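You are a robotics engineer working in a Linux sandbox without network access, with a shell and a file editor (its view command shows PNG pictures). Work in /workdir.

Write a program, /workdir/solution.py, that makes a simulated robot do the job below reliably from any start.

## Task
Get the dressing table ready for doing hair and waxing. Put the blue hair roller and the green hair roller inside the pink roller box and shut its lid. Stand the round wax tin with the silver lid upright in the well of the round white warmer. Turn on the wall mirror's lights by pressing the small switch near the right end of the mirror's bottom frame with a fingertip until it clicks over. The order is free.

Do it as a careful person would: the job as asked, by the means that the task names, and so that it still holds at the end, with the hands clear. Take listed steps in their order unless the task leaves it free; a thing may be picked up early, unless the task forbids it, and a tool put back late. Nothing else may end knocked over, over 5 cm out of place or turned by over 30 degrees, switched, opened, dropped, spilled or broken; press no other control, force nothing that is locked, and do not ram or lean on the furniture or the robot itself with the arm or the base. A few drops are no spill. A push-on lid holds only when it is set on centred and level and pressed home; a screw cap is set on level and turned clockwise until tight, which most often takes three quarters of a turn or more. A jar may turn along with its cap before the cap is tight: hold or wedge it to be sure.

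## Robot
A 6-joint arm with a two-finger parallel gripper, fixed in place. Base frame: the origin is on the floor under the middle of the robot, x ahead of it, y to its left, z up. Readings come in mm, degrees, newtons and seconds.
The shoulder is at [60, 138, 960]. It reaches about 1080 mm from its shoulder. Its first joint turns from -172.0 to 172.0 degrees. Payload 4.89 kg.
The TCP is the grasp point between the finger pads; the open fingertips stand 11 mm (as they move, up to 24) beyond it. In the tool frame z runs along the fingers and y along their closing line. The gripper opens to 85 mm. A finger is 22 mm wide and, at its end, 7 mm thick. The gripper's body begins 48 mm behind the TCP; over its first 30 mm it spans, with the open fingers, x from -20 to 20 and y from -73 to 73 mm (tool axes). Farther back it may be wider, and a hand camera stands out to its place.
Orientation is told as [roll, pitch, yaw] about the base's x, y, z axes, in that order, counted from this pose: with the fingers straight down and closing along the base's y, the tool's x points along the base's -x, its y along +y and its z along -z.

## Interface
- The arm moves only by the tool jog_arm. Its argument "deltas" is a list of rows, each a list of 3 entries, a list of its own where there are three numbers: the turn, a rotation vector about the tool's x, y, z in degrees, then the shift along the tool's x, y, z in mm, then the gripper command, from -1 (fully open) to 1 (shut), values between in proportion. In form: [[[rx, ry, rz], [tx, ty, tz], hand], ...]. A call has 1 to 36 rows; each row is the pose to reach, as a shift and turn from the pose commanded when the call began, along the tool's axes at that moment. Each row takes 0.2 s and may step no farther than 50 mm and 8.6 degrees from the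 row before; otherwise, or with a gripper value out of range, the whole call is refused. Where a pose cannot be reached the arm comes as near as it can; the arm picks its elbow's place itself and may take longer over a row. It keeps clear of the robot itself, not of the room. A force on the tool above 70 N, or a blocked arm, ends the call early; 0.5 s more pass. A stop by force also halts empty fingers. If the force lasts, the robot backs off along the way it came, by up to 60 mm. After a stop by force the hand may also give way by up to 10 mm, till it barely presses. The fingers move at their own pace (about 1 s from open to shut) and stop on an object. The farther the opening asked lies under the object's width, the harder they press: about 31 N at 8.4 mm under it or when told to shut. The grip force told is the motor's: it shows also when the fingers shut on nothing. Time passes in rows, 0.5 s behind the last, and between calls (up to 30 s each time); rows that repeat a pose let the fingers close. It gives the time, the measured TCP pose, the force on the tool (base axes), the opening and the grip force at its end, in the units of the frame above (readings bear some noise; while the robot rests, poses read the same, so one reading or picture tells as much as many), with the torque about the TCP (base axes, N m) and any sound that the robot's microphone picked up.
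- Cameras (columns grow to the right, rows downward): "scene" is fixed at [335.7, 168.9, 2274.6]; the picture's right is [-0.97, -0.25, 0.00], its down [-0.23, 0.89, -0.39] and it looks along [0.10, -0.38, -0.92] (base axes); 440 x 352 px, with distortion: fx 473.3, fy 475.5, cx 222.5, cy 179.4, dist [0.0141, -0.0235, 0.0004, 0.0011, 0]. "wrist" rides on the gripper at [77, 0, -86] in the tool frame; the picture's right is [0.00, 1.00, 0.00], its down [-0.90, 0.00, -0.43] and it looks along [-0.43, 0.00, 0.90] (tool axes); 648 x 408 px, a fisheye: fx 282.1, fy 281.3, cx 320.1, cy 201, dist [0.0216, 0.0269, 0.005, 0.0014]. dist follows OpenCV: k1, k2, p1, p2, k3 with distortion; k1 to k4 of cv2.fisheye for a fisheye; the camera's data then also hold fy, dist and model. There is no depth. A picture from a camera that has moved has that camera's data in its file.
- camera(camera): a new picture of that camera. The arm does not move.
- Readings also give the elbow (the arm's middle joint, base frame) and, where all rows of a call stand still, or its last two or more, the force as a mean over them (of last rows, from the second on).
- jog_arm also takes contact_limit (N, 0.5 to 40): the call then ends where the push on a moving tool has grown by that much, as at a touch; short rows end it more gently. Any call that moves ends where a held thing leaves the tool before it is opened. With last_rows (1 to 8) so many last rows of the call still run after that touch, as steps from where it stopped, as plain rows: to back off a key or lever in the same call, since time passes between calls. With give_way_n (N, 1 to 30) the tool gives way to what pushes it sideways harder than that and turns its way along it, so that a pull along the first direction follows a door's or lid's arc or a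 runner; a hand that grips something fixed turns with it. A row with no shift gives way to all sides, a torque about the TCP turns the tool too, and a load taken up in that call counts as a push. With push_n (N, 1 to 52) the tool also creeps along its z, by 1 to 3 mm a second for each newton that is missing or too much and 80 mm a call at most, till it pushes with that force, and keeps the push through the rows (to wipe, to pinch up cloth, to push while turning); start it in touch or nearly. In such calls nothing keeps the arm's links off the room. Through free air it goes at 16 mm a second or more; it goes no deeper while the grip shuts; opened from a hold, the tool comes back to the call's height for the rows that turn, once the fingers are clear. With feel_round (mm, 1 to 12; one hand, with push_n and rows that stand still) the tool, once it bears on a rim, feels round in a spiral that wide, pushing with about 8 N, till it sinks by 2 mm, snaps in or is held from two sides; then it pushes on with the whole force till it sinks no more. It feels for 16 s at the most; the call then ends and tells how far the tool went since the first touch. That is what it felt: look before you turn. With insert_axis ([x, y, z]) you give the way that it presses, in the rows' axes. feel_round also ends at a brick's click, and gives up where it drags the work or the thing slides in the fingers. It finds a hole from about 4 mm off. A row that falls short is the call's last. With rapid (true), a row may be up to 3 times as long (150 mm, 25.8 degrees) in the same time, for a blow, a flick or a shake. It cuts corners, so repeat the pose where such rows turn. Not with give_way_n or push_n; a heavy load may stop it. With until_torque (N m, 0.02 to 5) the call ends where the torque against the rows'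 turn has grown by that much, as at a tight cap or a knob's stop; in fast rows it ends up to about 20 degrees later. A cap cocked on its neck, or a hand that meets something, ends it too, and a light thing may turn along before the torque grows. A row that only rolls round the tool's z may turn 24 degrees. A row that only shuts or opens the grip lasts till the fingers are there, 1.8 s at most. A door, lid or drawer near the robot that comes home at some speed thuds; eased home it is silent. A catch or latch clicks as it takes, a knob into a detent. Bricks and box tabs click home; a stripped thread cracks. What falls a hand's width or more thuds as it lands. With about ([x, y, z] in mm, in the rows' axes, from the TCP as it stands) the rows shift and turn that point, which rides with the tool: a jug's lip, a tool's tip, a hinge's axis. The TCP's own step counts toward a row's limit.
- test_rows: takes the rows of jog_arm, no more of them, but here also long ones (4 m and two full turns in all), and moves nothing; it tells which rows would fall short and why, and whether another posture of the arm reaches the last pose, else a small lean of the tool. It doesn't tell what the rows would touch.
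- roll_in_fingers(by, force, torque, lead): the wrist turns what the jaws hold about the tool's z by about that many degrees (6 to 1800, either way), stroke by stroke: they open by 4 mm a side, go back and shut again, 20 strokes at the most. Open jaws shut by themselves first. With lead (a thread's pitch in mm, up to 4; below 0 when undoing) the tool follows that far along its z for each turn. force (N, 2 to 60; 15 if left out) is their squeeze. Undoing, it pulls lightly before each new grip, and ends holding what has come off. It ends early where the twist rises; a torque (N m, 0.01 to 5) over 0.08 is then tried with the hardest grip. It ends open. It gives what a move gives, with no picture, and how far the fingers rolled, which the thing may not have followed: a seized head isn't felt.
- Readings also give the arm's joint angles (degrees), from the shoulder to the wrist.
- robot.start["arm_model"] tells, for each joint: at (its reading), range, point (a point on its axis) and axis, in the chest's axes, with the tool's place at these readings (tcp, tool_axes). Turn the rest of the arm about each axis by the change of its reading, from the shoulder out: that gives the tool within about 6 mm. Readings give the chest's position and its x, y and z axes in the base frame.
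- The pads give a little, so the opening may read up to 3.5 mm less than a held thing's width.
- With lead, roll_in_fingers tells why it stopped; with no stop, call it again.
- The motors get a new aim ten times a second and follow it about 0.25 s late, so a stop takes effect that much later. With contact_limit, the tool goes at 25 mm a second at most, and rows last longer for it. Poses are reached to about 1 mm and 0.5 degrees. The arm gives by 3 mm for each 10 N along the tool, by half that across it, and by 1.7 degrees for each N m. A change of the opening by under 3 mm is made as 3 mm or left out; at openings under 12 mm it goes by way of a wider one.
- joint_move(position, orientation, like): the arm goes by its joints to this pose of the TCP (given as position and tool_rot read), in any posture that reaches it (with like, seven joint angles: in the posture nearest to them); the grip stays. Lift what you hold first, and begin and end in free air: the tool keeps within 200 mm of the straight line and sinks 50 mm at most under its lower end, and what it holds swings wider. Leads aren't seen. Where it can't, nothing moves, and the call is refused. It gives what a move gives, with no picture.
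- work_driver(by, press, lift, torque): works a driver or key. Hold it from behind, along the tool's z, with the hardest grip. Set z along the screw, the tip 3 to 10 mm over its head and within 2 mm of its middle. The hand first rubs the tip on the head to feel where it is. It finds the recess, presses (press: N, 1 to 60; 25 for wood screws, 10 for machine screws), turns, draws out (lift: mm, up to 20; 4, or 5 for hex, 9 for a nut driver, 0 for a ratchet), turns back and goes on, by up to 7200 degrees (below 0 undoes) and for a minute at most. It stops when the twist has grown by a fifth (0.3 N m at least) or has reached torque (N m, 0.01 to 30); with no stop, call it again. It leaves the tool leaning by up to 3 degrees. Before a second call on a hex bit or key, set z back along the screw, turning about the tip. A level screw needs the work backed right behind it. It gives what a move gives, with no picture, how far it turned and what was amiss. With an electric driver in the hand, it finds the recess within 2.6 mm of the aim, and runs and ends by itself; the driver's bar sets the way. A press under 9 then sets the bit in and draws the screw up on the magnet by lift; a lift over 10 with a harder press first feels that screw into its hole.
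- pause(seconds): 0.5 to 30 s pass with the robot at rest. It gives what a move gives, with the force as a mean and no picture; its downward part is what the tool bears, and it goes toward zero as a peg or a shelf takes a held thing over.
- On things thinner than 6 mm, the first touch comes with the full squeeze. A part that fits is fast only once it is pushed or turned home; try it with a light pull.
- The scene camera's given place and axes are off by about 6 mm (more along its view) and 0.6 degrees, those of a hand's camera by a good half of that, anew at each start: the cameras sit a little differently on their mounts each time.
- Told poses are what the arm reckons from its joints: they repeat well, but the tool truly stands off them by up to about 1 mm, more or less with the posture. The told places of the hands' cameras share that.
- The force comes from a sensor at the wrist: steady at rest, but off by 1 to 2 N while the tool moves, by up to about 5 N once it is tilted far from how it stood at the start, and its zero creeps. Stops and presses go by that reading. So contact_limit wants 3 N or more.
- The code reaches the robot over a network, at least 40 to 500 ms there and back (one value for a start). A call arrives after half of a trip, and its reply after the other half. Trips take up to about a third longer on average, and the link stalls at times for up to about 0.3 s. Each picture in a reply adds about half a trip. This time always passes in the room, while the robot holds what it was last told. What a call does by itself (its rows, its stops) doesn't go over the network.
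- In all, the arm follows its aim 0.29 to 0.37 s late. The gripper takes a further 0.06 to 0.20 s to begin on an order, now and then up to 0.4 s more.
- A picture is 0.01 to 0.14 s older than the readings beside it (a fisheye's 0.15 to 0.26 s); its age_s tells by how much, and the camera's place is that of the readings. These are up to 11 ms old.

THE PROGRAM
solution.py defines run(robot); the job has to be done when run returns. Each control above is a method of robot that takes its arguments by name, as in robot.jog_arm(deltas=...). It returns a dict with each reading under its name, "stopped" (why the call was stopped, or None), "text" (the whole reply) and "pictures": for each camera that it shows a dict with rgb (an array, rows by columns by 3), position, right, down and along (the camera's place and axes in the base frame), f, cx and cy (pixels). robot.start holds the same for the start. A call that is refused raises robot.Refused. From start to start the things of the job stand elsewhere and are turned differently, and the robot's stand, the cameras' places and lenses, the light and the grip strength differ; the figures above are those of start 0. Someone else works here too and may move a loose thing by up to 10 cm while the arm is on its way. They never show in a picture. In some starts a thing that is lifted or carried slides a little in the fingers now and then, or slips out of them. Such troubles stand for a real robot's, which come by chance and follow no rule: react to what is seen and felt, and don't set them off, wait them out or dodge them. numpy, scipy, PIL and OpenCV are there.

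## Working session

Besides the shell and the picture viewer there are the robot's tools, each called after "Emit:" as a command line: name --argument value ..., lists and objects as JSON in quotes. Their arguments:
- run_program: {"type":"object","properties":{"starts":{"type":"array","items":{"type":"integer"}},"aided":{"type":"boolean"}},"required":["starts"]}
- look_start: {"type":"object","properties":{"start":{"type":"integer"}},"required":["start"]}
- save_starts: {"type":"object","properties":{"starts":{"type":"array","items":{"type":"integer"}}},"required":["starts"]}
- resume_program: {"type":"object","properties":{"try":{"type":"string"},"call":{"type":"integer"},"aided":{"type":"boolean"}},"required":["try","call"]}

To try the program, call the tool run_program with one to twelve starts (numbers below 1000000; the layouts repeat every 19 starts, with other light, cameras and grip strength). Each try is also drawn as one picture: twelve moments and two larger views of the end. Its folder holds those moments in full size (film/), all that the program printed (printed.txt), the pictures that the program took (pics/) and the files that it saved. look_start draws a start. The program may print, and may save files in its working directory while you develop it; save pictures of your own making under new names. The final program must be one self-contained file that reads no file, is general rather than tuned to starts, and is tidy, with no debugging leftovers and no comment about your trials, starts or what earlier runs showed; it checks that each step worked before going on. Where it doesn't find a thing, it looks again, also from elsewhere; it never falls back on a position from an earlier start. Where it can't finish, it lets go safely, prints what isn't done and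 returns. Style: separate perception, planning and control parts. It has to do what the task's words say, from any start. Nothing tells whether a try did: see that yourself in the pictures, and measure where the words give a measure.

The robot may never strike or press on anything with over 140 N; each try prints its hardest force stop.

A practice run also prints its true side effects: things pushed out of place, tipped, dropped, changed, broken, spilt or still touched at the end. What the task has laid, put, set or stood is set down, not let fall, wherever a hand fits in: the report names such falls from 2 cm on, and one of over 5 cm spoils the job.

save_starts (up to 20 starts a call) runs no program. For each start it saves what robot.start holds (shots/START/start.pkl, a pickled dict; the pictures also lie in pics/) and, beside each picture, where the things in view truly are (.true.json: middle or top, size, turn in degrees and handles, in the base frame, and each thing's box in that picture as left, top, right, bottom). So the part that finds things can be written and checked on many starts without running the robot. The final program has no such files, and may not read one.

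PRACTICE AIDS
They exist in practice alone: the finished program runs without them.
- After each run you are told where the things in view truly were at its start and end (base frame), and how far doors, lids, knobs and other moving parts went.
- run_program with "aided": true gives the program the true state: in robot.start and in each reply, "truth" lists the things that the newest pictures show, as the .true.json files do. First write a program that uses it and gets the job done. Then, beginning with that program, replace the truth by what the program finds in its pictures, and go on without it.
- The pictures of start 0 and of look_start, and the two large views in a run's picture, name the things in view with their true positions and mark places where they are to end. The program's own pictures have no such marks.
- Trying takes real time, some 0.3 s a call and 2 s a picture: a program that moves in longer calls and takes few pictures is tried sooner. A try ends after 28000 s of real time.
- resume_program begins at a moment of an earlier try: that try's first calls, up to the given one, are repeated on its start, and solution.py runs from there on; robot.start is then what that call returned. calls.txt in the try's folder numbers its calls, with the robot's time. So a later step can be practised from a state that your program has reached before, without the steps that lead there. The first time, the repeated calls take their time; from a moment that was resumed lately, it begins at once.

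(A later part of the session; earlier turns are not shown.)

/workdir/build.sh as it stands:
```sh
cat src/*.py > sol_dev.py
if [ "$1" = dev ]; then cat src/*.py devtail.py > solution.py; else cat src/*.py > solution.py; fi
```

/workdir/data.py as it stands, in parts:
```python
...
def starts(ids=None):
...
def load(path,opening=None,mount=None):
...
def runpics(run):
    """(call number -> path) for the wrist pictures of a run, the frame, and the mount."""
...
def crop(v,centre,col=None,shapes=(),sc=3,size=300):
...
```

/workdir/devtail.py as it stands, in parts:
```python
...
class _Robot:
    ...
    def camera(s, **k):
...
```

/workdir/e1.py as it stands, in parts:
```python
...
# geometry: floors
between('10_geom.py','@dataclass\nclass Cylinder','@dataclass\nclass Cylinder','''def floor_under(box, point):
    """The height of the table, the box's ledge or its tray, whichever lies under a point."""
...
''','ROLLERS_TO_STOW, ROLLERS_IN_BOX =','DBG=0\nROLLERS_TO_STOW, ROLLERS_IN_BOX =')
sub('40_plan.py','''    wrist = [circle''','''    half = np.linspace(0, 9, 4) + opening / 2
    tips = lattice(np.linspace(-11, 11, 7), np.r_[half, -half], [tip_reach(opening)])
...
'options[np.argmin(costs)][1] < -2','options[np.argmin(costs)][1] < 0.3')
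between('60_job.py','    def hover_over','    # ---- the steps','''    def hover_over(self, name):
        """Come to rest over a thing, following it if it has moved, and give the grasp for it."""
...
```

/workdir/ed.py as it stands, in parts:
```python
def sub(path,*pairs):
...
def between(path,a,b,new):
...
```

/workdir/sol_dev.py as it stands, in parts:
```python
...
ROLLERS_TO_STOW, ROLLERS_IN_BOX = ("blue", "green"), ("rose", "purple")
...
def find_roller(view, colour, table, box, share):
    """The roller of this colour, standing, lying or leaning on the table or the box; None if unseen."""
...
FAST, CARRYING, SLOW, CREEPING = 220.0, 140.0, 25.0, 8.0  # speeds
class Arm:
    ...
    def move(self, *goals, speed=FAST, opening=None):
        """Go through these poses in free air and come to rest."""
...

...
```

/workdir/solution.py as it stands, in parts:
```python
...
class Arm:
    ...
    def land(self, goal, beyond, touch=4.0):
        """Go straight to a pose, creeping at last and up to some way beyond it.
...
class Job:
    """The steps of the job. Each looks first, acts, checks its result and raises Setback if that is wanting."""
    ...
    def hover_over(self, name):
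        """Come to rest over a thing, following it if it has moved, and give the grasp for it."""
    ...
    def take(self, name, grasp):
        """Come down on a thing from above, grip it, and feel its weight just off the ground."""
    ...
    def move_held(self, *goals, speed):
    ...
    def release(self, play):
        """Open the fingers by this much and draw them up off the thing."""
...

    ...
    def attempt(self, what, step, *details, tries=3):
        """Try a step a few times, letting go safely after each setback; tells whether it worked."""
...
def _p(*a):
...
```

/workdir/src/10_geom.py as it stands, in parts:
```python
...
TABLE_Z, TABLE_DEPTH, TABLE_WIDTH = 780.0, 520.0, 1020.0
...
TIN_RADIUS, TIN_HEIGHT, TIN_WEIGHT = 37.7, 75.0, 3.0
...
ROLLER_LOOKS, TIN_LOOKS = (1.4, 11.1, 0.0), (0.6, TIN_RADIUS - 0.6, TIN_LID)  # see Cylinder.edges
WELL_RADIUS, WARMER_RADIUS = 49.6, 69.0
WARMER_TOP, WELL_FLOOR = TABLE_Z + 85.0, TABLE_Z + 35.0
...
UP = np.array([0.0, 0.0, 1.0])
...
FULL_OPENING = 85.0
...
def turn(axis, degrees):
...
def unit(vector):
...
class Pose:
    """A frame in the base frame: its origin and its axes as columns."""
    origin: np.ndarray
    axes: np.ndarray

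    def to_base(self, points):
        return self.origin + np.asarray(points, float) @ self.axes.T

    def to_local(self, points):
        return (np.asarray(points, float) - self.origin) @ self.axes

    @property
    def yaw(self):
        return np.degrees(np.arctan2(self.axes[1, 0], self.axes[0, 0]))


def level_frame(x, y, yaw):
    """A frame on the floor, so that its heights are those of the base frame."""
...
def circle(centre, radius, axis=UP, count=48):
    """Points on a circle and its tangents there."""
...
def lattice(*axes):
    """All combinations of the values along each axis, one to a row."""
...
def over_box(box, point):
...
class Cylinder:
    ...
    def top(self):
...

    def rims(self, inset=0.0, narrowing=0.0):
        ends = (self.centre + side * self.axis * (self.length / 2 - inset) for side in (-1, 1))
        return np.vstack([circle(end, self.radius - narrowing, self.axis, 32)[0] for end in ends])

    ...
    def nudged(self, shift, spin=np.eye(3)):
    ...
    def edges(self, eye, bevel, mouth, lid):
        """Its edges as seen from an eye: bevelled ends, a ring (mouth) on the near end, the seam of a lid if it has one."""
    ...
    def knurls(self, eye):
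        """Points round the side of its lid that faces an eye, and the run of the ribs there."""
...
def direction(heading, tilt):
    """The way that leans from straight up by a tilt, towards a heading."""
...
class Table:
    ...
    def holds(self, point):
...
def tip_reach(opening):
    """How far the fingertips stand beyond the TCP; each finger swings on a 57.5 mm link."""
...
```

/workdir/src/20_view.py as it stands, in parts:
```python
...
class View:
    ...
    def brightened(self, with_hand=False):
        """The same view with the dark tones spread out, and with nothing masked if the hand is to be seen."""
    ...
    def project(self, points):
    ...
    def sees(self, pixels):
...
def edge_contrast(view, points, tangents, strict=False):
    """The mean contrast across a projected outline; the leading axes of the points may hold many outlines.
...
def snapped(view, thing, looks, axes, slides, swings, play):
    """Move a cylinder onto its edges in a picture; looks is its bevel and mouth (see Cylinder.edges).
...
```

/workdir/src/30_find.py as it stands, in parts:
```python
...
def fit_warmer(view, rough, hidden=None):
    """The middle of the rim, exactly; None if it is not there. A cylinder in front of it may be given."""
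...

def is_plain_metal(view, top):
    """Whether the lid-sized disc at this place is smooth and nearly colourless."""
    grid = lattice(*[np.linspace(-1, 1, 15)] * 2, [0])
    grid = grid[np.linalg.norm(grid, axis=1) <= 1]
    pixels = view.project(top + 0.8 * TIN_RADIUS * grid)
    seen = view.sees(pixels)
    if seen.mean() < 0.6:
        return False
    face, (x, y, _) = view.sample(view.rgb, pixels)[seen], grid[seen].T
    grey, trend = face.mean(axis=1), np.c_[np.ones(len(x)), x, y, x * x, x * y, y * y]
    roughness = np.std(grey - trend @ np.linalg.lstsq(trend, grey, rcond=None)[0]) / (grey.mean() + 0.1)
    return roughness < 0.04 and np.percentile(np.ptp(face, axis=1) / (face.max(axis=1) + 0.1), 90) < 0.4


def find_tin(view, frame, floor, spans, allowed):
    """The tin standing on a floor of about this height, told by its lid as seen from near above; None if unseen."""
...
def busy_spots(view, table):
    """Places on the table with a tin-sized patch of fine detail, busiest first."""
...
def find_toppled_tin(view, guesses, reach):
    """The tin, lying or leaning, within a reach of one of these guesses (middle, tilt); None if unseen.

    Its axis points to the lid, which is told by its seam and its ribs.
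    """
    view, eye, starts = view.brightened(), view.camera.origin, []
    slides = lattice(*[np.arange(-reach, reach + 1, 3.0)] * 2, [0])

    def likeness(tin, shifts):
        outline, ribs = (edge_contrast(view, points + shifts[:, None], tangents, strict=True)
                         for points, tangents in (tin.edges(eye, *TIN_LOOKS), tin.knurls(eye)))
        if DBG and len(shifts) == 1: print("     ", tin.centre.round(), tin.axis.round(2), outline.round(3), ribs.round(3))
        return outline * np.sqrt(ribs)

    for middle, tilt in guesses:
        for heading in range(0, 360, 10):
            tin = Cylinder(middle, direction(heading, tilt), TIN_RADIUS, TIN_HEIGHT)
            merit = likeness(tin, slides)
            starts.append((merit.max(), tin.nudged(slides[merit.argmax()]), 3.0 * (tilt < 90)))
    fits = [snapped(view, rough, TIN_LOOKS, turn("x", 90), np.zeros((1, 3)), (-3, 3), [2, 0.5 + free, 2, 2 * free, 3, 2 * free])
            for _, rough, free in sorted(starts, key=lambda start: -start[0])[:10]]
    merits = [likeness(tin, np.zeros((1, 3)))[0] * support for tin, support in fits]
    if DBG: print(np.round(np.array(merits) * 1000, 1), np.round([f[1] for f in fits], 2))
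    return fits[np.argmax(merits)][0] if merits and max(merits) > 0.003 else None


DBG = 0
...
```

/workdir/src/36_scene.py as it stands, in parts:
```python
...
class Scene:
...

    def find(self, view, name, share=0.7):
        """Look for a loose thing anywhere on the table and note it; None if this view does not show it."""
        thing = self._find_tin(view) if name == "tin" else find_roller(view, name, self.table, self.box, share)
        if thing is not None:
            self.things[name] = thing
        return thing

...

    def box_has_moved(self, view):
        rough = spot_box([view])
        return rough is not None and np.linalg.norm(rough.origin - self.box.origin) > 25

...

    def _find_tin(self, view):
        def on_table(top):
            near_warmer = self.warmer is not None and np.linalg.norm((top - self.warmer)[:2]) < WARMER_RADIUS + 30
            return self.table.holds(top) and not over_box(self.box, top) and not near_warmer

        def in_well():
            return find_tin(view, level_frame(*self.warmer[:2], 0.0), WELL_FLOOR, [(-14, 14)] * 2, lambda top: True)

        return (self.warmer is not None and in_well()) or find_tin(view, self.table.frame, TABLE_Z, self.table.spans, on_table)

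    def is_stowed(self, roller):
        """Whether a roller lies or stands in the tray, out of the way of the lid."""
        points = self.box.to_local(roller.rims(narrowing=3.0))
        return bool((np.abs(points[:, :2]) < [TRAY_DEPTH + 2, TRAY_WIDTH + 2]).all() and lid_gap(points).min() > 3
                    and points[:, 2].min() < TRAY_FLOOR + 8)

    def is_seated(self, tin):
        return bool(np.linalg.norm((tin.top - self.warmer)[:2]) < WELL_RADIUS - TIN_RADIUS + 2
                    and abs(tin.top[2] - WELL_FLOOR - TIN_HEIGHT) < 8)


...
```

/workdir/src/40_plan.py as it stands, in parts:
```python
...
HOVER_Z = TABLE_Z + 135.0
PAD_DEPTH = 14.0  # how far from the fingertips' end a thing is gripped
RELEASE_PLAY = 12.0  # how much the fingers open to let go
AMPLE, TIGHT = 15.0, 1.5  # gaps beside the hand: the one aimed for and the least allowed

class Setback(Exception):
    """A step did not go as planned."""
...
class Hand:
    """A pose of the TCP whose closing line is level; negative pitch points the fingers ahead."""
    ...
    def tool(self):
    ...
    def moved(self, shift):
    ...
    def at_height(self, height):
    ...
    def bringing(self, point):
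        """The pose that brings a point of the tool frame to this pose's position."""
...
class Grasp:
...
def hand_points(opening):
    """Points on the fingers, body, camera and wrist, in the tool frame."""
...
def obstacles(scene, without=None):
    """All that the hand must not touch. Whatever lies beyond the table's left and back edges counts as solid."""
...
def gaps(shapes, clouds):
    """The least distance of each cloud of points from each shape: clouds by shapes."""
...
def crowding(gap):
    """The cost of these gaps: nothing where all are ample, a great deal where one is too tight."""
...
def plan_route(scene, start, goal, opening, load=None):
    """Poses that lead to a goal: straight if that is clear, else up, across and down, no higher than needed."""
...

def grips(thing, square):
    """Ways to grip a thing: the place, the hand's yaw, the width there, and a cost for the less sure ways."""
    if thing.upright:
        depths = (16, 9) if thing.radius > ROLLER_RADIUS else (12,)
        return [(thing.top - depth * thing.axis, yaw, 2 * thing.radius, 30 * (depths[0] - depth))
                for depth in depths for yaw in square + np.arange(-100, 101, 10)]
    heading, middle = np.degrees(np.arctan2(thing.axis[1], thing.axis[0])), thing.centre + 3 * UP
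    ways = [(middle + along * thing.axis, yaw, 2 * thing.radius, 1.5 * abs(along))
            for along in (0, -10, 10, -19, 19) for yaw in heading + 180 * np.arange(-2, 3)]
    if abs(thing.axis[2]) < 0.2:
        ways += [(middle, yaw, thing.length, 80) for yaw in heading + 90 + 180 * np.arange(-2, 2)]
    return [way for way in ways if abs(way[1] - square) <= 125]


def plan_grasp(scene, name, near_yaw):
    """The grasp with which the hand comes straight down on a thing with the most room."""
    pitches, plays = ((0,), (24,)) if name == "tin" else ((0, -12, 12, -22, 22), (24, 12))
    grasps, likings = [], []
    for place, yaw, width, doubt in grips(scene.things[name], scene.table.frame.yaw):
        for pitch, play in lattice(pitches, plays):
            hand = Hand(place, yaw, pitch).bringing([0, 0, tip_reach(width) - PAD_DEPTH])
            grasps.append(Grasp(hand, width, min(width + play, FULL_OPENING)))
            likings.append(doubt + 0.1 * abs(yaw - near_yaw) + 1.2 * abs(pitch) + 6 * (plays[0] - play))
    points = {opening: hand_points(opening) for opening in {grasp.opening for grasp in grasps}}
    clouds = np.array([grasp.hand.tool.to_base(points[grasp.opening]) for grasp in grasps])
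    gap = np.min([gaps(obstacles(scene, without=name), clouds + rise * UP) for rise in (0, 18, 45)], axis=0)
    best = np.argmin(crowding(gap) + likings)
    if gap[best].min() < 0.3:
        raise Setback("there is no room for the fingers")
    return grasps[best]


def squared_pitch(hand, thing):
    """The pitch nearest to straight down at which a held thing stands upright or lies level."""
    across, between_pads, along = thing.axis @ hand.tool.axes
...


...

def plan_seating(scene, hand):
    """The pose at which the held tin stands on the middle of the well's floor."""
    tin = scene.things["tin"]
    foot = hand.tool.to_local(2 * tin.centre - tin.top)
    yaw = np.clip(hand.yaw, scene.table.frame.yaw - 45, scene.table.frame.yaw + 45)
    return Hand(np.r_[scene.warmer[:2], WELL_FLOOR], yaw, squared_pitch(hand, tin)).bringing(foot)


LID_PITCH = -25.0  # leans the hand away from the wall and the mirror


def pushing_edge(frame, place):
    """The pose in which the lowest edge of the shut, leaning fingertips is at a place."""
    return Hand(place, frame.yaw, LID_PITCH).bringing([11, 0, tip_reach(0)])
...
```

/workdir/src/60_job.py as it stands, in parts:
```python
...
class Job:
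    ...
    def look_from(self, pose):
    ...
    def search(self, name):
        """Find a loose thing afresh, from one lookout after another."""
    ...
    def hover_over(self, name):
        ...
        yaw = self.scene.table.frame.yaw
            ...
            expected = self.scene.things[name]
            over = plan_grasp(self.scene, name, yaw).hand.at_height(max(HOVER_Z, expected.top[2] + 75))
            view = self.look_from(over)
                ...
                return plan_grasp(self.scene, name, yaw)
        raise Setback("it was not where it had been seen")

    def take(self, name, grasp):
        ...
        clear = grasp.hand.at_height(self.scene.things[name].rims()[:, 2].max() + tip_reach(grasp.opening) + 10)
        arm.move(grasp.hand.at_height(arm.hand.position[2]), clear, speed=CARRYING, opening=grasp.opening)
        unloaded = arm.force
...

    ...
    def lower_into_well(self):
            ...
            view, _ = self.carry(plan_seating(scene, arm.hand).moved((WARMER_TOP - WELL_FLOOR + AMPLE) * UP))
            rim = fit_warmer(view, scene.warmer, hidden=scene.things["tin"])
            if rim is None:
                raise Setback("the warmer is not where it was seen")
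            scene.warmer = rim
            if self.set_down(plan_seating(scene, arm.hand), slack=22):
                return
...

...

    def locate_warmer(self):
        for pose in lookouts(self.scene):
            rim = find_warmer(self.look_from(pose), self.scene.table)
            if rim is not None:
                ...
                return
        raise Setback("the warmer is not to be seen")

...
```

View /workdir/v/a.png

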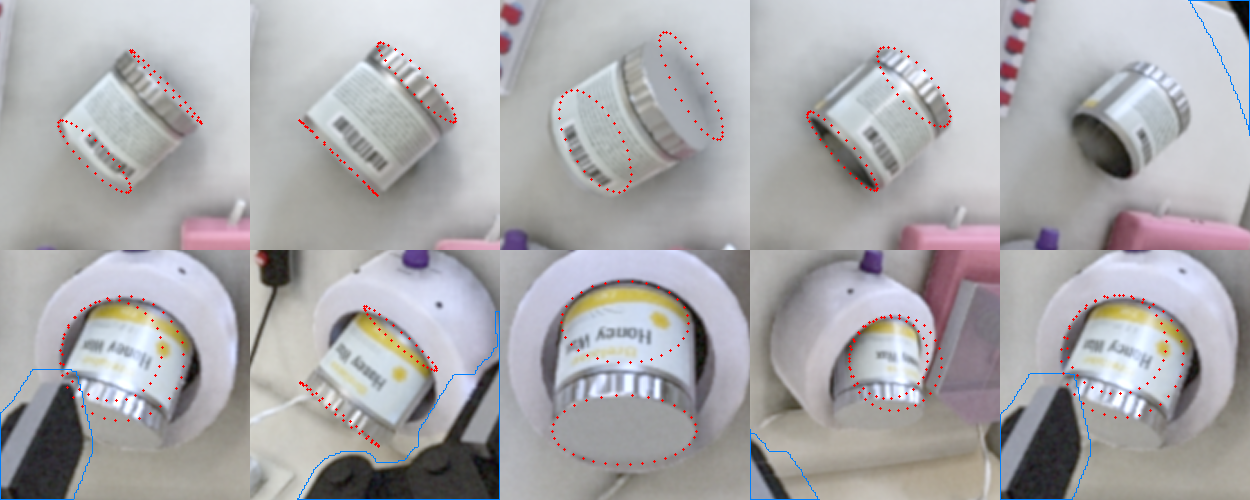

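```bash
cd /workdir && cat > e2.py <<'E'
from ed import *
sub('10_geom.py','''    def rims(self, inset''','''    @property
    def lid(self):
        """The middle of the end that the axis points to."""
        return self.centre + self.axis * self.length / 2

    def rims(self, inset''')
between('30_find.py','def is_plain_metal(view, top):','    seen = view.sees(pixels)\n    if seen.mean() < 0.6','''def is_plain_metal(view, top, axis=UP):
    """Whether the lid-sized disc at this place is smooth and nearly colourless."""
    grid = lattice(*[np.linspace(-1, 1, 15)] * 2)
    grid = grid[np.linalg.norm(grid, axis=1) <= 1]
    pixels = view.project(top + grid @ circle(np.zeros(3), 0.8 * TIN_RADIUS, axis, 4)[0][:2])
''')
sub('30_find.py',"face, (x, y, _) =","face, (x, y) =")
between('30_find.py','    view, eye, starts = view.brightened(), view.camera.origin, []','DBG = 0','''    bright, eye, starts = view.brightened(), view.camera.origin, []
    slides, in_place = lattice(*[np.arange(-reach, reach + 1, 3.0)] * 2, [0]), np.zeros((1, 3))

    def likeness(tin, shifts):
        outline, ribs = (edge_contrast(bright, points + shifts[:, None], tangents, strict=True)
                         for points, tangents in (tin.edges(eye, *TIN_LOOKS), tin.knurls(eye)))
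        return outline * np.sqrt(ribs)

    for middle, tilt in guesses:
        for heading in range(0, 360, 10):
            tin = Cylinder(middle, direction(heading, tilt), TIN_RADIUS, TIN_HEIGHT)
            merit = likeness(tin, slides)
            tin = tin.nudged(slides[merit.argmax()])
            if unit(eye - tin.lid) @ tin.axis < 0.4 or is_plain_metal(view, tin.lid, tin.axis):
                starts.append((merit.max(), tin, 3.0 * (tilt < 90)))
    fits = [snapped(bright, rough, TIN_LOOKS, turn("x", 90), in_place, (-3, 3), [2, 0.5 + free, 2, 2 * free, 3, 2 * free])
            for _, rough, free in sorted(starts, key=lambda start: -start[0])[:10]]
    merits = [likeness(tin, in_place)[0] * support for tin, support in fits]
    if DBG: print(np.round(np.array(merits) * 1000, 1), np.round([f[1] for f in fits], 2))
    return fits[np.argmax(merits)][0] if max(merits, default=0) > 0.005 else None


''')
between('36_scene.py','    def find(self, view, name','    def box_has_moved','''    def find(self, view, name, thorough=True):
        """Look for a loose thing and note it; None if this view does not show it.

        Unless the look is thorough, it passes over a roller that is partly hidden and a tin that has fallen awkwardly.
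        """
        if name == "tin":
            thing = self._standing_tin(view) or (self._fallen_tin(view) if thorough else None)
        else:
            thing = find_roller(view, name, self.table, self.box, 0.7 if thorough else 0.95)
        if thing is not None:
            self.things[name] = thing
        return thing

    def refresh(self, view, but=None):
        """Note the loose things that this view shows plainly."""
        rollers = ROLLERS_TO_STOW + ROLLERS_IN_BOX if self.lid_angle > 0 else ()
        for name in ("tin", *rollers):
            if name != but:
                self.find(view, name, thorough=False)

''')
between('36_scene.py','    def _find_tin(self, view):','    def is_stowed','''    def _on_bare_table(self, point):
        near_warmer = self.warmer is not None and np.linalg.norm((point - self.warmer)[:2]) < WARMER_RADIUS + 30
        return self.table.holds(point) and not over_box(self.box, point) and not near_warmer

    def _tin_at_warmer(self, view, floor, reach):
        if self.warmer is None:
            return None
        return find_tin(view, level_frame(*self.warmer[:2], 0.0), floor, [(-reach, reach)] * 2, lambda top: True)

    def _standing_tin(self, view):
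        return (self._tin_at_warmer(view, WELL_FLOOR, 14)
                or find_tin(view, self.table.frame, TABLE_Z, self.table.spans, self._on_bare_table))

    def _fallen_tin(self, view):
        """The tin on the warmer's rim, leaning in its well or lying on the table."""
        def in_sight(point):
            return np.linalg.norm((point - view.camera.origin)[:2]) < 260 and view.sees(view.project(point))

        lying = [(spot, 90) for spot in busy_spots(view, self.table) if self._on_bare_table(spot) and in_sight(spot)]
        leaning = [(np.r_[self.warmer[:2], WELL_FLOOR + TIN_HEIGHT / 2 + 0.38 * tilt], tilt)
                   for tilt in (30, 42, 55, 70, 85) if self.warmer is not None and in_sight(self.warmer)]
        return (self._tin_at_warmer(view, WARMER_TOP, WARMER_RADIUS) or find_toppled_tin(view, leaning, 15)
                or find_toppled_tin(view, lying[:5], 33))

''')
sub('36_scene.py',"""        return bool(np.linalg.norm((tin.top - self.warmer)[:2]) < WELL_RADIUS - TIN_RADIUS + 2
                    and abs(tin.top[2] - WELL_FLOOR - TIN_HEIGHT) < 8)""","""        return bool(tin.upright and np.linalg.norm((tin.lid - self.warmer)[:2]) < WELL_RADIUS - TIN_RADIUS + 2
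                    and abs(tin.lid[2] - WELL_FLOOR - TIN_HEIGHT) < 8)""")
between('40_plan.py','def grips(thing, square):','    points = {opening: hand_points','''def roller_grips(roller, square):
    """Ways to grip a roller: the pose of the pads' middle, the width there, and a cost for the less sure ways."""
    if roller.upright:
        ways = [(roller.top - 12 * roller.axis, yaw, 2 * roller.radius, 0) for yaw in square + np.arange(-100, 101, 10)]
    else:
        heading, middle = np.degrees(np.arctan2(roller.axis[1], roller.axis[0])), roller.centre + 3 * UP
        ways = [(middle + along * roller.axis, yaw, 2 * roller.radius, 1.5 * abs(along))
                for along in (0, -10, 10, -19, 19) for yaw in heading + 180 * np.arange(-2, 3)]
        if abs(roller.axis[2]) < 0.2:
            ways += [(middle, yaw, roller.length, 80) for yaw in heading + 90 + 180 * np.arange(-2, 2)]
    return [(Hand(place, yaw, pitch), width, doubt + 1.2 * abs(pitch))
            for place, yaw, width, doubt in ways for pitch in (0, -12, 12, -22, 22)]


def tin_grips(tin, square):
    """The same for the tin. The hand leans with a toppled tin, at most half way, so that it can stand it up."""
    if tin.upright:
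        turns = [(yaw, 0.0) for yaw in square + np.arange(-100, 101, 10)]
    else:
        heading, tilt = np.degrees([np.arctan2(tin.axis[1], tin.axis[0]), np.arccos(tin.axis[2])])
        turns = [(heading + 180 * half, min(tilt, 45) * (-1) ** half) for half in range(-2, 3)]
    return [(Hand(tin.lid - depth * tin.axis, yaw, pitch), 2 * tin.radius, 30 * (16 - depth))
            for depth in (16, 9) for yaw, pitch in turns]


def plan_grasp(scene, name, near_yaw):
    """The grasp with which the hand comes straight down on a thing with the most room."""
    square, grasps, likings = scene.table.frame.yaw, [], []
    for pads, width, doubt in (tin_grips if name == "tin" else roller_grips)(scene.things[name], square):
        for play in (24, 12) if abs(pads.yaw - square) <= MOST_YAW else ():
            grasps.append(Grasp(pads.bringing([0, 0, tip_reach(width) - PAD_DEPTH]), width, min(width + play, FULL_OPENING)))
            likings.append(doubt + 0.1 * abs(pads.yaw - near_yaw) + 6 * (24 - play))
''')
sub('40_plan.py','''def squared_pitch(hand, thing):''','''def plan_hover(scene, name, grasp):
    """A pose for a close look at a thing with open fingers: over its grasp, or as far to the right of that as need be."""
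    height = max(HOVER_Z, scene.things[name].rims()[:, 2].max() + 75)
    over = replace(grasp.hand, pitch=0.0 if name == "tin" else grasp.hand.pitch).at_height(height)
    shifts = np.outer(np.arange(0, 100, 5.0), -scene.table.frame.axes[:, 1])
    clear = gaps(obstacles(scene), over.tool.to_base(hand_points(FULL_OPENING)) + shifts[:, None]).min(axis=1) > 2 * TIGHT
    return over.moved(shifts[clear.argmax()])


def squared_pitch(hand, thing):''',
"AMPLE, TIGHT =","MOST_YAW = 125.0  # how far the hand turns from facing the wall\nAMPLE, TIGHT =")
between('40_plan.py','def plan_seating','LID_PITCH =','''def plan_seating(scene, hand):
    """The pose at which the held tin stands on the middle of the well's floor, with the most room for the hand."""
    tin, square = scene.things["tin"], scene.table.frame.yaw
    across, _, along = tin.axis @ hand.tool.axes
    pitch, foot = np.degrees(np.arctan2(across, -along)), hand.tool.to_local(2 * tin.centre - tin.lid)
    yaws = np.r_[hand.yaw, square + np.arange(-120, 121, 15)]
    options = [Hand(np.r_[scene.warmer[:2], WELL_FLOOR], yaw, pitch).bringing(foot) for yaw in yaws]
    clouds = np.array([option.tool.to_base(hand_points(FULL_OPENING)) for option in options])
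    gap = gaps(obstacles(replace(scene, warmer=None), without="tin"), clouds)
    return options[np.argmin(crowding(gap - 2 * AMPLE) + 0.1 * np.abs(yaws - hand.yaw) + np.maximum(np.abs(yaws - square), 45))]


''')
between('60_job.py','            over = plan_grasp(self.scene, name, yaw)','        raise Setback("it was not where it had been seen")','''            over = plan_hover(self.scene, name, plan_grasp(self.scene, name, yaw))
            view = self.look_from(over)
            self.scene.refresh(view, but=name)
            thing, yaw = self.scene.find(view, name), over.yaw
            if thing is None:
                self.search(name)
            elif np.linalg.norm(thing.centre - expected.centre) < 12 and (name != "tin" or thing.axis @ expected.axis > 0.9):
                return plan_grasp(self.scene, name, yaw)
''')
sub('60_job.py',"arm.move(grasp.hand.at_height(arm.hand.position[2]), clear, speed=CARRYING, opening=grasp.opening)",
"arm.move(*plan_route(self.scene, arm.hand, clear, grasp.opening), speed=CARRYING, opening=grasp.opening)",
'''            rim = fit_warmer(view, scene.warmer, hidden=scene.things["tin"])
            if rim is None:
                raise Setback("the warmer is not where it was seen")
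            scene.warmer = rim
''','''            if abs(arm.hand.pitch) < 20:  # from a hand that leans more, the tin hides the rim
                rim = fit_warmer(view, scene.warmer, hidden=scene.things["tin"])
                if rim is None:
                    raise Setback("the warmer is not where it was seen")
                scene.warmer = rim
''',
'''    def locate_warmer(self):
''','''    def locate_warmer(self):
        """See where the warmer stands now. If a fallen tin covers its rim, it is taken to be where it was."""
''',
'''        raise Setback("the warmer is not to be seen")''','''        if self.scene.warmer is None:
            raise Setback("the warmer is not to be seen")''')
E
python3 e2.py && sh build.sh dev && python3 t26.py 1 | grep -v "^\[\[" ; python3 t9.py | head -3
```

```text
[4.6 5.7 6.2 1.9 4.2 1.9 3.5 2.4 3.4 1.7] [0.58 0.72 0.7  0.31 0.57 0.33 0.58 0.4  0.67 0.34]
015_start9 89 (array([-184., -138.,  818.]), array([-0.7 ,  0.72,  0.  ])) 4.9
[9.8 5.2 5.6 5.2 5.2 4.8 3.5 2.4 2.2 2.5] [0.71 0.67 0.61 0.54 0.63 0.67 0.52 0.57 0.46 0.48]
015_start9 93 (array([-185., -140.,  818.]), array([-0.71,  0.71,  0.  ])) 4.8
[2.9 2.1 2.  3.4 3.8 1.9 1.5 2.3 2.  2. ] [0.36 0.35 0.29 0.52 0.53 0.29 0.27 0.42 0.3  0.29]
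015_start9 95 None 5.2
[10.8  8.9  6.3  4.7  5.   3.2  3.8  3.7  2.6  3.8] [0.86 0.84 0.63 0.61 0.77 0.45 0.62 0.51 0.43 0.55]
015_start9 97 (array([-186., -140.,  818.]), array([-0.68,  0.73, -0.  ])) 4.6
[1.  2.6 1.3 2.6 0.8 1.7 0.8 1.1 1.5 1.9] [0.28 0.48 0.39 0.49 0.19 0.35 0.27 0.24 0.37 0.4 ]
015_start9 101 None 5.3
[2.5 4.7 4.4 3.7 3.4 3.8 2.1 2.7 2.8 4.5] [0.51 0.78 0.56 0.71 0.51 0.7  0.44 0.65 0.46 0.73]
016_start4 59 None 1.8
[9.1 6.6 8.6 7.7 2.9 3.7 3.8 3.8 3.1 3.7] [0.83 0.63 0.79 0.7  0.46 0.56 0.54 0.6  0.49 0.59]
016_start4 61 (array([  22., -220.,  866.]), array([ 0.54, -0.23,  0.81])) 1.7
[11.  10.7  6.7  7.7  3.8  3.1  2.3  3.1  2.7  4.2] [0.81 0.71 0.62 0.66 0.52 0.46 0.43 0.43 0.5  0.64]
016_start4 65 (array([  16., -213.,  871.]), array([ 0.61, -0.2 ,  0.76])) 2.3
[5.9 4.7 3.1 2.5 3.7 5.6 2.7 2.7 3.5 3.4] [0.77 0.58 0.55 0.6  0.64 0.69 0.52 0.54 0.6  0.55]
016_start4 67 (array([  17., -211.,  868.]), array([ 0.59, -0.27,  0.76])) 1.8
[6.  5.4 7.2 3.3 2.8 6.7 3.2 6.9 2.6 2.9] [0.87 0.62 0.82 0.47 0.51 0.69 0.5  0.81 0.53 0.46]
016_start4 71 (array([  15., -214.,  871.]), array([ 0.61, -0.19,  0.77])) 1.7
0 [-178.  -11.  840.] y0 p0 o56 -> [-24.  30. 889.] y0 p0 h920 [-140.   94.  839.] y90 p-12 o56 -> [-25. -31. 888.] y45 p-12 h967 [-207. -130.  840.] [  13. -210.  875.] 3.7
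1 [-134.    5.  840.] y-20 p0 o56 -> [-24.  30. 889.] y0 p0 h920 [-133.  -76.  840.] y20 p0 o56 -> [-24. -48. 889.] y0 p0 h920 [-207. -130.  840.] [  13. -210.  875.] 2.9
2 [-281.    3.  840.] y0 p0 o56 -> [-24.  30. 889.] y0 p0 h920 [-191.  -37.  840.] y40 p0 o56 -> [-24. -30. 889.] y45 p0 h920 [-207. -130.  840.] [  13. -210.  875.] 3.1
```

```bash
cd /workdir && cat > topple.py <<'E'

# ---- development only: topples the tin on purpose, several times ----
def _topple(job, rng, where):
    job.locate_warmer(); job.search("tin"); job.take("tin", job.hover_over("tin"))
    arm, F = job.arm, job.scene.table.frame
    yaw, sign = F.yaw + rng.uniform(-90, 90), rng.choice([-1, 1])
    centre = arm.tool.to_local(job.scene.things["tin"].centre)
    if where == "table":
        goal = Hand(F.to_base([rng.uniform(-235, -185), rng.uniform(-130, -20), TABLE_Z + 53]), yaw, 55 * sign).bringing(centre)
        if sign > 0: goal = replace(goal, yaw=F.yaw + rng.uniform(-90, 20))
    elif where == "well":
        goal = Hand(np.r_[job.scene.warmer[:2], 872], F.yaw + (rng.uniform(-90, 90) if sign < 0 else rng.uniform(-110, -60)), rng.uniform(30, 42) * sign).bringing(centre)
    else:
        a = rng.uniform(0, 6.28); goal = Hand(np.r_[job.scene.warmer[:2] + 42 * np.array([np.cos(a), np.sin(a)]), 903], F.yaw).bringing(centre)
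    job.move_held(*plan_route(job.scene, arm.hand, goal.moved((65 if where == "well" else 20) * UP), arm.width, load="tin"), speed=CARRYING)
    arm.land(goal, beyond=10); job.release(10); job.scene.things.pop("tin"); _p("   TOPPLED", where)
_seat = Job.seat_tin
def _seat_many(s):
    if "rng" not in _J: _J["rng"] = np.random.default_rng(int(abs(s.start["joint angles"][1] * 1000 + s.start["position"][0] * 10)) + SEED)
    while WHERE:
        where = WHERE.pop(0)
        if not s.attempt("toppling", _topple, s, _J["rng"], where, tries=1): continue
        ok = s.attempt("recover " + where, _seat, s)
        print(where, "ok" if ok else "FAILED")
        if not ok: raise KeyboardInterrupt
Job.seat_tin = _seat_many
Job.light_mirror = lambda s: None
_run2 = run
def run(robot):
    try: _run2(robot)
    except KeyboardInterrupt: print("gave up")
E
cat > top.sh <<'E'
sh build.sh dev; echo "$1" >> solution.py; cat topple.py >> solution.py; python3 -c "import solution"; rm -f log.txt
E
sh top.sh 'SEED=0; WHERE=["table","well","rim","table","table"]'
```

```text
(no output)
```

Emit:
run_program --starts '[1,2,7]' --aided true

```text
start 1: the program ran to its end; ended at 325 s after 117 calls; force stops 0; side effects: wax tin tipped; picture: runs/017_start1/film.png
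truly, at the start (base frame, mm): hair roller middle [453.0, 495.0, 811.0], turned -142.0 degrees; roller box top [587.0, 490.0, 827.0], turned -90.0 degrees; hair roller middle [454.0, 414.0, 811.0], turned -103.0 degrees; roller box lid middle [695.0, 490.0, 903.0], turned to 100.0 degrees (shut 0.0, open 100.0); honey wax tin middle [380.0, 360.0, 816.0], turned -90.0 degrees; wax warmer well top [600.0, 280.0, 815.0], turned -90.0 degrees; mirror light switch middle [762.0, -137.0, 1110.0], turned to -0.0 degrees (shut 0.0, open 40.0)
truly, at the end (base frame, mm): hair roller middle [556.0, 517.0, 860.0], turned -143.0 degrees; hair roller middle [568.0, 441.0, 860.0], turned -122.0 degrees; roller box lid middle [585.0, 490.0, 882.0], turned to -0.0 degrees (shut 0.0, open 100.0); honey wax tin middle [333.0, 349.0, 817.0], turned -70.0 degrees; wax warmer well top [600.0, 280.0, 815.0], turned -90.0 degrees; mirror light switch middle [762.0, -137.0, 1110.0], turned to -0.0 degrees (shut 0.0, open 40.0); roller box switch middle [482.0, 433.0, 805.0], turned to 0.0 degrees (shut 0.0, open 40.0); honey wax tin lid middle [303.0, 338.0, 818.0], turned -70.0 degrees; wax warmer dial middle [518.0, 280.0, 820.0], turned to 0.0 degrees (shut 0.0, open 180.0); hair roller middle [610.0, 490.0, 860.0], turned -90.0 degrees; hair roller middle [610.0, 550.0, 860.0], turned -90.0 degrees; hot roller box middle [570.0, 490.0, 812.0], turned -90.0 degrees; press-on nail stand middle [360.0, 230.0, 789.0], turned -10.0 degrees; wax warmer middle [600.0, 280.0, 822.0], turned -90.0 degrees; curling clamp middle [466.0, 105.0, 822.0], turned to -0.0 degrees (shut 0.0, open 18.0); hot roller box cord middle [707.0, 507.0, 835.0]
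truly, parts that move: roller box lid turns from 0 (shut) to 100 (open) degrees: 100 at the start, -0 to 100 on the way, -0 at the end; mirror light switch turns from 0 (shut) to 40 (open) degrees: -0 at the start, -0 to -0 on the way, -0 at the end; wax warmer dial turns from 0 (shut) to 180 (open) degrees: 0 at the start, 0 to 0 on the way, 0 at the end; curling clamp turns from 0 (shut) to 18 (open) degrees: -0 at the start, -0 to -0 on the way, -0 at the end; roller box switch turns from 0 (shut) to 40 (open) degrees: 0 at the start, 0 to 0 on the way, 0 at the end; wide dresser drawer slides from 0 (shut) to 336 (open) mm: 0 at the start, 0 to 0 on the way, 0 at the end
recover table: it was not where it had been seen
recover table: it was not where it had been seen
recover table: it was not where it had been seen
table FAILED
gave up

start 2: the program ran to its end; ended at 151 s after 67 calls; force stops 0; side effects: wax tin tipped; picture: runs/017_start2/film.png
truly, at the start (base frame, mm): hair roller middle [600.0, 98.0, 811.0], turned -1.0 degrees; roller box top [797.0, -103.0, 827.0], turned -135.0 degrees; hair roller middle [636.0, 6.0, 811.0], turned 166.0 degrees; roller box lid middle [873.0, -180.0, 903.0], turned to 100.0 degrees (shut 0.0, open 100.0); honey wax tin middle [559.0, -49.0, 816.0], turned -135.0 degrees; wax warmer well top [658.0, -262.0, 815.0], turned -135.0 degrees
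truly, at the end (base frame, mm): hair roller middle [802.0, -65.0, 860.0], turned -1.0 degrees; roller box top [797.0, -103.0, 827.0], turned -135.0 degrees; hair roller middle [760.0, -108.0, 860.0], turned 170.0 degrees; roller box lid middle [795.0, -102.0, 882.0], turned to -0.0 degrees (shut 0.0, open 100.0); honey wax tin middle [650.0, 5.0, 817.0], turned -177.0 degrees; wax warmer well top [658.0, -262.0, 815.0], turned -135.0 degrees; honey wax tin lid middle [652.0, -27.0, 818.0], turned -177.0 degrees; roller box switch middle [682.0, -69.0, 805.0], turned to 0.0 degrees (shut 0.0, open 40.0); wax warmer dial middle [599.0, -203.0, 820.0], turned to 0.0 degrees (shut 0.0, open 180.0); hair roller middle [813.0, -120.0, 860.0], turned -135.0 degrees; hair roller middle [856.0, -78.0, 860.0], turned -135.0 degrees; hot roller box middle [785.0, -92.0, 812.0], turned -135.0 degrees; press-on nail stand middle [453.0, -127.0, 789.0], turned -55.0 degrees; wax warmer middle [658.0, -262.0, 822.0], turned -135.0 degrees; curling clamp middle [439.0, -291.0, 822.0], turned to -0.0 degrees (shut 0.0, open 18.0); hot roller box cord middle [894.0, -177.0, 835.0]
truly, parts that move: roller box lid turns from 0 (shut) to 100 (open) degrees: 100 at the start, -0 to 100 on the way, -0 at the end; wax warmer dial turns from 0 (shut) to 180 (open) degrees: 0 at the start, 0 to 0 on the way, 0 at the end; curling clamp turns from 0 (shut) to 18 (open) degrees: -0 at the start, -0 to -0 on the way, -0 at the end; roller box switch turns from 0 (shut) to 40 (open) degrees: 0 at the start, 0 to 0 on the way, 0 at the end; wide dresser drawer slides from 0 (shut) to 336 (open) mm: 0 at the start, 0 to 0 on the way, 0 at the end
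recover table: there is no room for the fingers
recover table: there is no room for the fingers
recover table: there is no room for the fingers
table FAILED
gave up

start 7: the program ran to its end; ended at 149 s after 71 calls; force stops 0; side effects: wax tin tipped; picture: runs/017_start7/film.png
truly, at the start (base frame, mm): hair roller middle [721.0, 91.0, 811.0], turned 55.0 degrees; roller box top [832.0, -68.0, 827.0], turned -135.0 degrees; hair roller middle [738.0, 34.0, 811.0], turned -18.0 degrees; roller box lid middle [909.0, -145.0, 903.0], turned to 100.0 degrees (shut 0.0, open 100.0); honey wax tin middle [594.0, -14.0, 816.0], turned -135.0 degrees; wax warmer well top [693.0, -226.0, 815.0], turned -135.0 degrees; mirror light switch middle [513.0, -635.0, 1110.0], turned to -0.0 degrees (shut 0.0, open 40.0)
truly, at the end (base frame, mm): hair roller middle [837.0, -29.0, 860.0], turned 54.0 degrees; roller box top [832.0, -68.0, 827.0], turned -135.0 degrees; hair roller middle [781.0, -84.0, 860.0], turned -8.0 degrees; roller box lid middle [831.0, -67.0, 882.0], turned to -0.0 degrees (shut 0.0, open 100.0); honey wax tin middle [662.0, 13.0, 817.0], turned -158.0 degrees; wax warmer well top [693.0, -226.0, 815.0], turned -135.0 degrees; honey wax tin lid middle [675.0, -17.0, 818.0], turned -158.0 degrees; roller box switch middle [717.0, -34.0, 805.0], turned to 0.0 degrees (shut 0.0, open 40.0); wax warmer dial middle [635.0, -168.0, 820.0], turned to 0.0 degrees (shut 0.0, open 180.0); hair roller middle [849.0, -85.0, 860.0], turned -135.0 degrees; hair roller middle [891.0, -42.0, 860.0], turned -135.0 degrees; hot roller box middle [820.0, -56.0, 812.0], turned -135.0 degrees; press-on nail stand middle [488.0, -92.0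, 789.0], turned -55.0 degrees; wax warmer middle [693.0, -226.0, 822.0], turned -135.0 degrees; curling clamp middle [475.0, -255.0, 822.0], turned to -0.0 degrees (shut 0.0, open 18.0); hot roller box cord middle [929.0, -141.0, 835.0]
truly, parts that move: roller box lid turns from 0 (shut) to 100 (open) degrees: 100 at the start, -0 to 100 on the way, -0 at the end; mirror light switch turns from 0 (shut) to 40 (open) degrees: -0 at the start, -0 to -0 on the way, -0 at the end; wax warmer dial turns from 0 (shut) to 180 (open) degrees: 0 at the start, 0 to 0 on the way, 0 at the end; curling clamp turns from 0 (shut) to 18 (open) degrees: -0 at the start, -0 to -0 on the way, -0 at the end; roller box switch turns from 0 (shut) to 40 (open) degrees: 0 at the start, 0 to 0 on the way, 0 at the end; wide dresser drawer slides from 0 (shut) to 336 (open) mm: 0 at the start, 0 to 0 on the way, 0 at the end; lower right linen door turns from 0 (shut) to 100 (open) degrees: 0 at the start, 0 to 0 on the way, 0 at the end
recover table: there is no room for the fingers
recover table: there is no room for the fingers
recover table: there is no room for the fingers
table FAILED
gave up
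```

```bash
cd /workdir && for s in 1 2 7; do echo s$s; awk '/TOPPLED/{d=1} d' runs/017_start$s/log.txt | grep -v fit_warmer | head -16 | cut -c1-120; done
cat > t27.py <<'E'
from data import *
import re,sys,time
def samples(run):
    """(call, view, true tin) for pictures after a topple"""
    P,F,m=runpics(run); tr={}; body=lid=None
    for l in open(f'runs/{run}/log.txt'):
        if 'TRUE' in l:
            k=int(re.search(r' c(\d+)\]',l)[1]); a=re.search(r'ax tin (\[.*?\])',l); b=re.search(r'in lid (\[.*?\])',l)
            if a: body=np.array(eval(a[1]),float)
            if b: lid=np.array(eval(b[1]),float)
            if body is not None and lid is not None: tr[k]=(body,lid)
    jogs=[int(re.search(r' c(\d+)\]',l)[1]) for l in open(f'runs/{run}/log.txt') if 'find_held' in l]
    for k in P:
        ks=[x for x in tr if x<=k]
        if not ks or k in jogs: continue
        b,l=tr[max(ks)]; ax=S.unit(l-b)
        yield k,P[k],m,F,S.Cylinder(F.to_base(b+1.5*ax),F.axes@ax,37.7,75)
if __name__=='__main__':
    ims=[]
    for run in sys.argv[1:]:
        n=0
        for k,p,m,F,t in samples(run):
            if t.upright or n>=5: continue
            v=load(p,85,m); n+=1
            ims.append(crop(v,t.centre,sc=np.linalg.norm(v.camera.origin-t.centre)/190,size=250))
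        while len(ims)%5: ims.append(0*ims[0])
    grid(ims,5)
E
python3 t27.py 017_start1 017_start2 017_start7
```

```text
s1
[113.3 c55]    TOPPLED table
[116.6 c57]    TRUE ax tin [-254, -141, 817] t89; in lid [-284, -152, 818] t89
[118.8 c59] find tin -> [-256.2, -144.9, 817.6] tilt 90 (4.9s)
[118.8 c59] plan_grasp tin -> [-276.6, -153.0, 818.1] y22 p-45 w75 o85 
[126.3 c61] find tin -> None (4.9s)
[133.8 c63] find tin -> [-260.5, -146.1, 817.6] tilt 90 (6.3s)
[133.8 c63] plan_grasp tin -> [-239.9, -138.5, 818.1] y20 p45 w75 o85 
[142.7 c65] find tin -> [-255.8, -143.9, 817.5] tilt 90 (5.1s)
[142.7 c65] plan_grasp tin -> [-276.2, -151.9, 817.9] y21 p-45 w75 o85 
[149.6 c67] find tin -> None (5.4s)
[157.6 c69] find tin -> [-256.2, -144.9, 817.8] tilt 90 (6.7s)
[157.6 c69] plan_grasp tin -> [-276.5, -153.2, 818.2] y22 p-45 w75 o85 
[167.0 c71] find tin -> None (5.0s)
[174.5 c73] find tin -> [-261.4, -146.0, 817.8] tilt 90 (4.5s)
[174.5 c73] plan_grasp tin -> [-240.7, -138.6, 818.2] y20 p45 w75 o85 
[181.7 c75] find tin -> [-256.0, -142.8, 817.1] tilt 90 (5.0s)
s2
[122.7 c55]    TOPPLED table
[127.0 c57]    TRUE ax tin [-180, -28, 817] t89; in lid [-156, -49, 818] t89
[129.1 c59] find tin -> [-179.3, -27.9, 818.0] tilt 90 (6.5s)
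[139.6 c63] find tin -> [-179.4, -27.9, 818.0] tilt 90 (6.5s)
[150.2 c67] find tin -> [-179.3, -28.3, 818.0] tilt 90 (6.7s)
s7
[106.8 c55]    TOPPLED table
[110.8 c57]    TRUE ax tin [-178, -63, 817] t89; in lid [-147, -75, 818] t89
[112.7 c59] find tin -> [-174.6, -61.5, 817.7] tilt 90 (6.2s)
[122.3 c63] find tin -> [-168.1, -61.8, 817.7] tilt 90 (5.0s)
[122.3 c63] plan_grasp tin -> [-176.0, -82.3, 818.2] y24 p-45 w75 o85 
[130.7 c65] find tin -> [-174.2, -63.6, 817.9] tilt 90 (9.9s)
[149.0 c71] find tin -> [-175.9, -63.9, 817.9] tilt 90 (6.0s)
```

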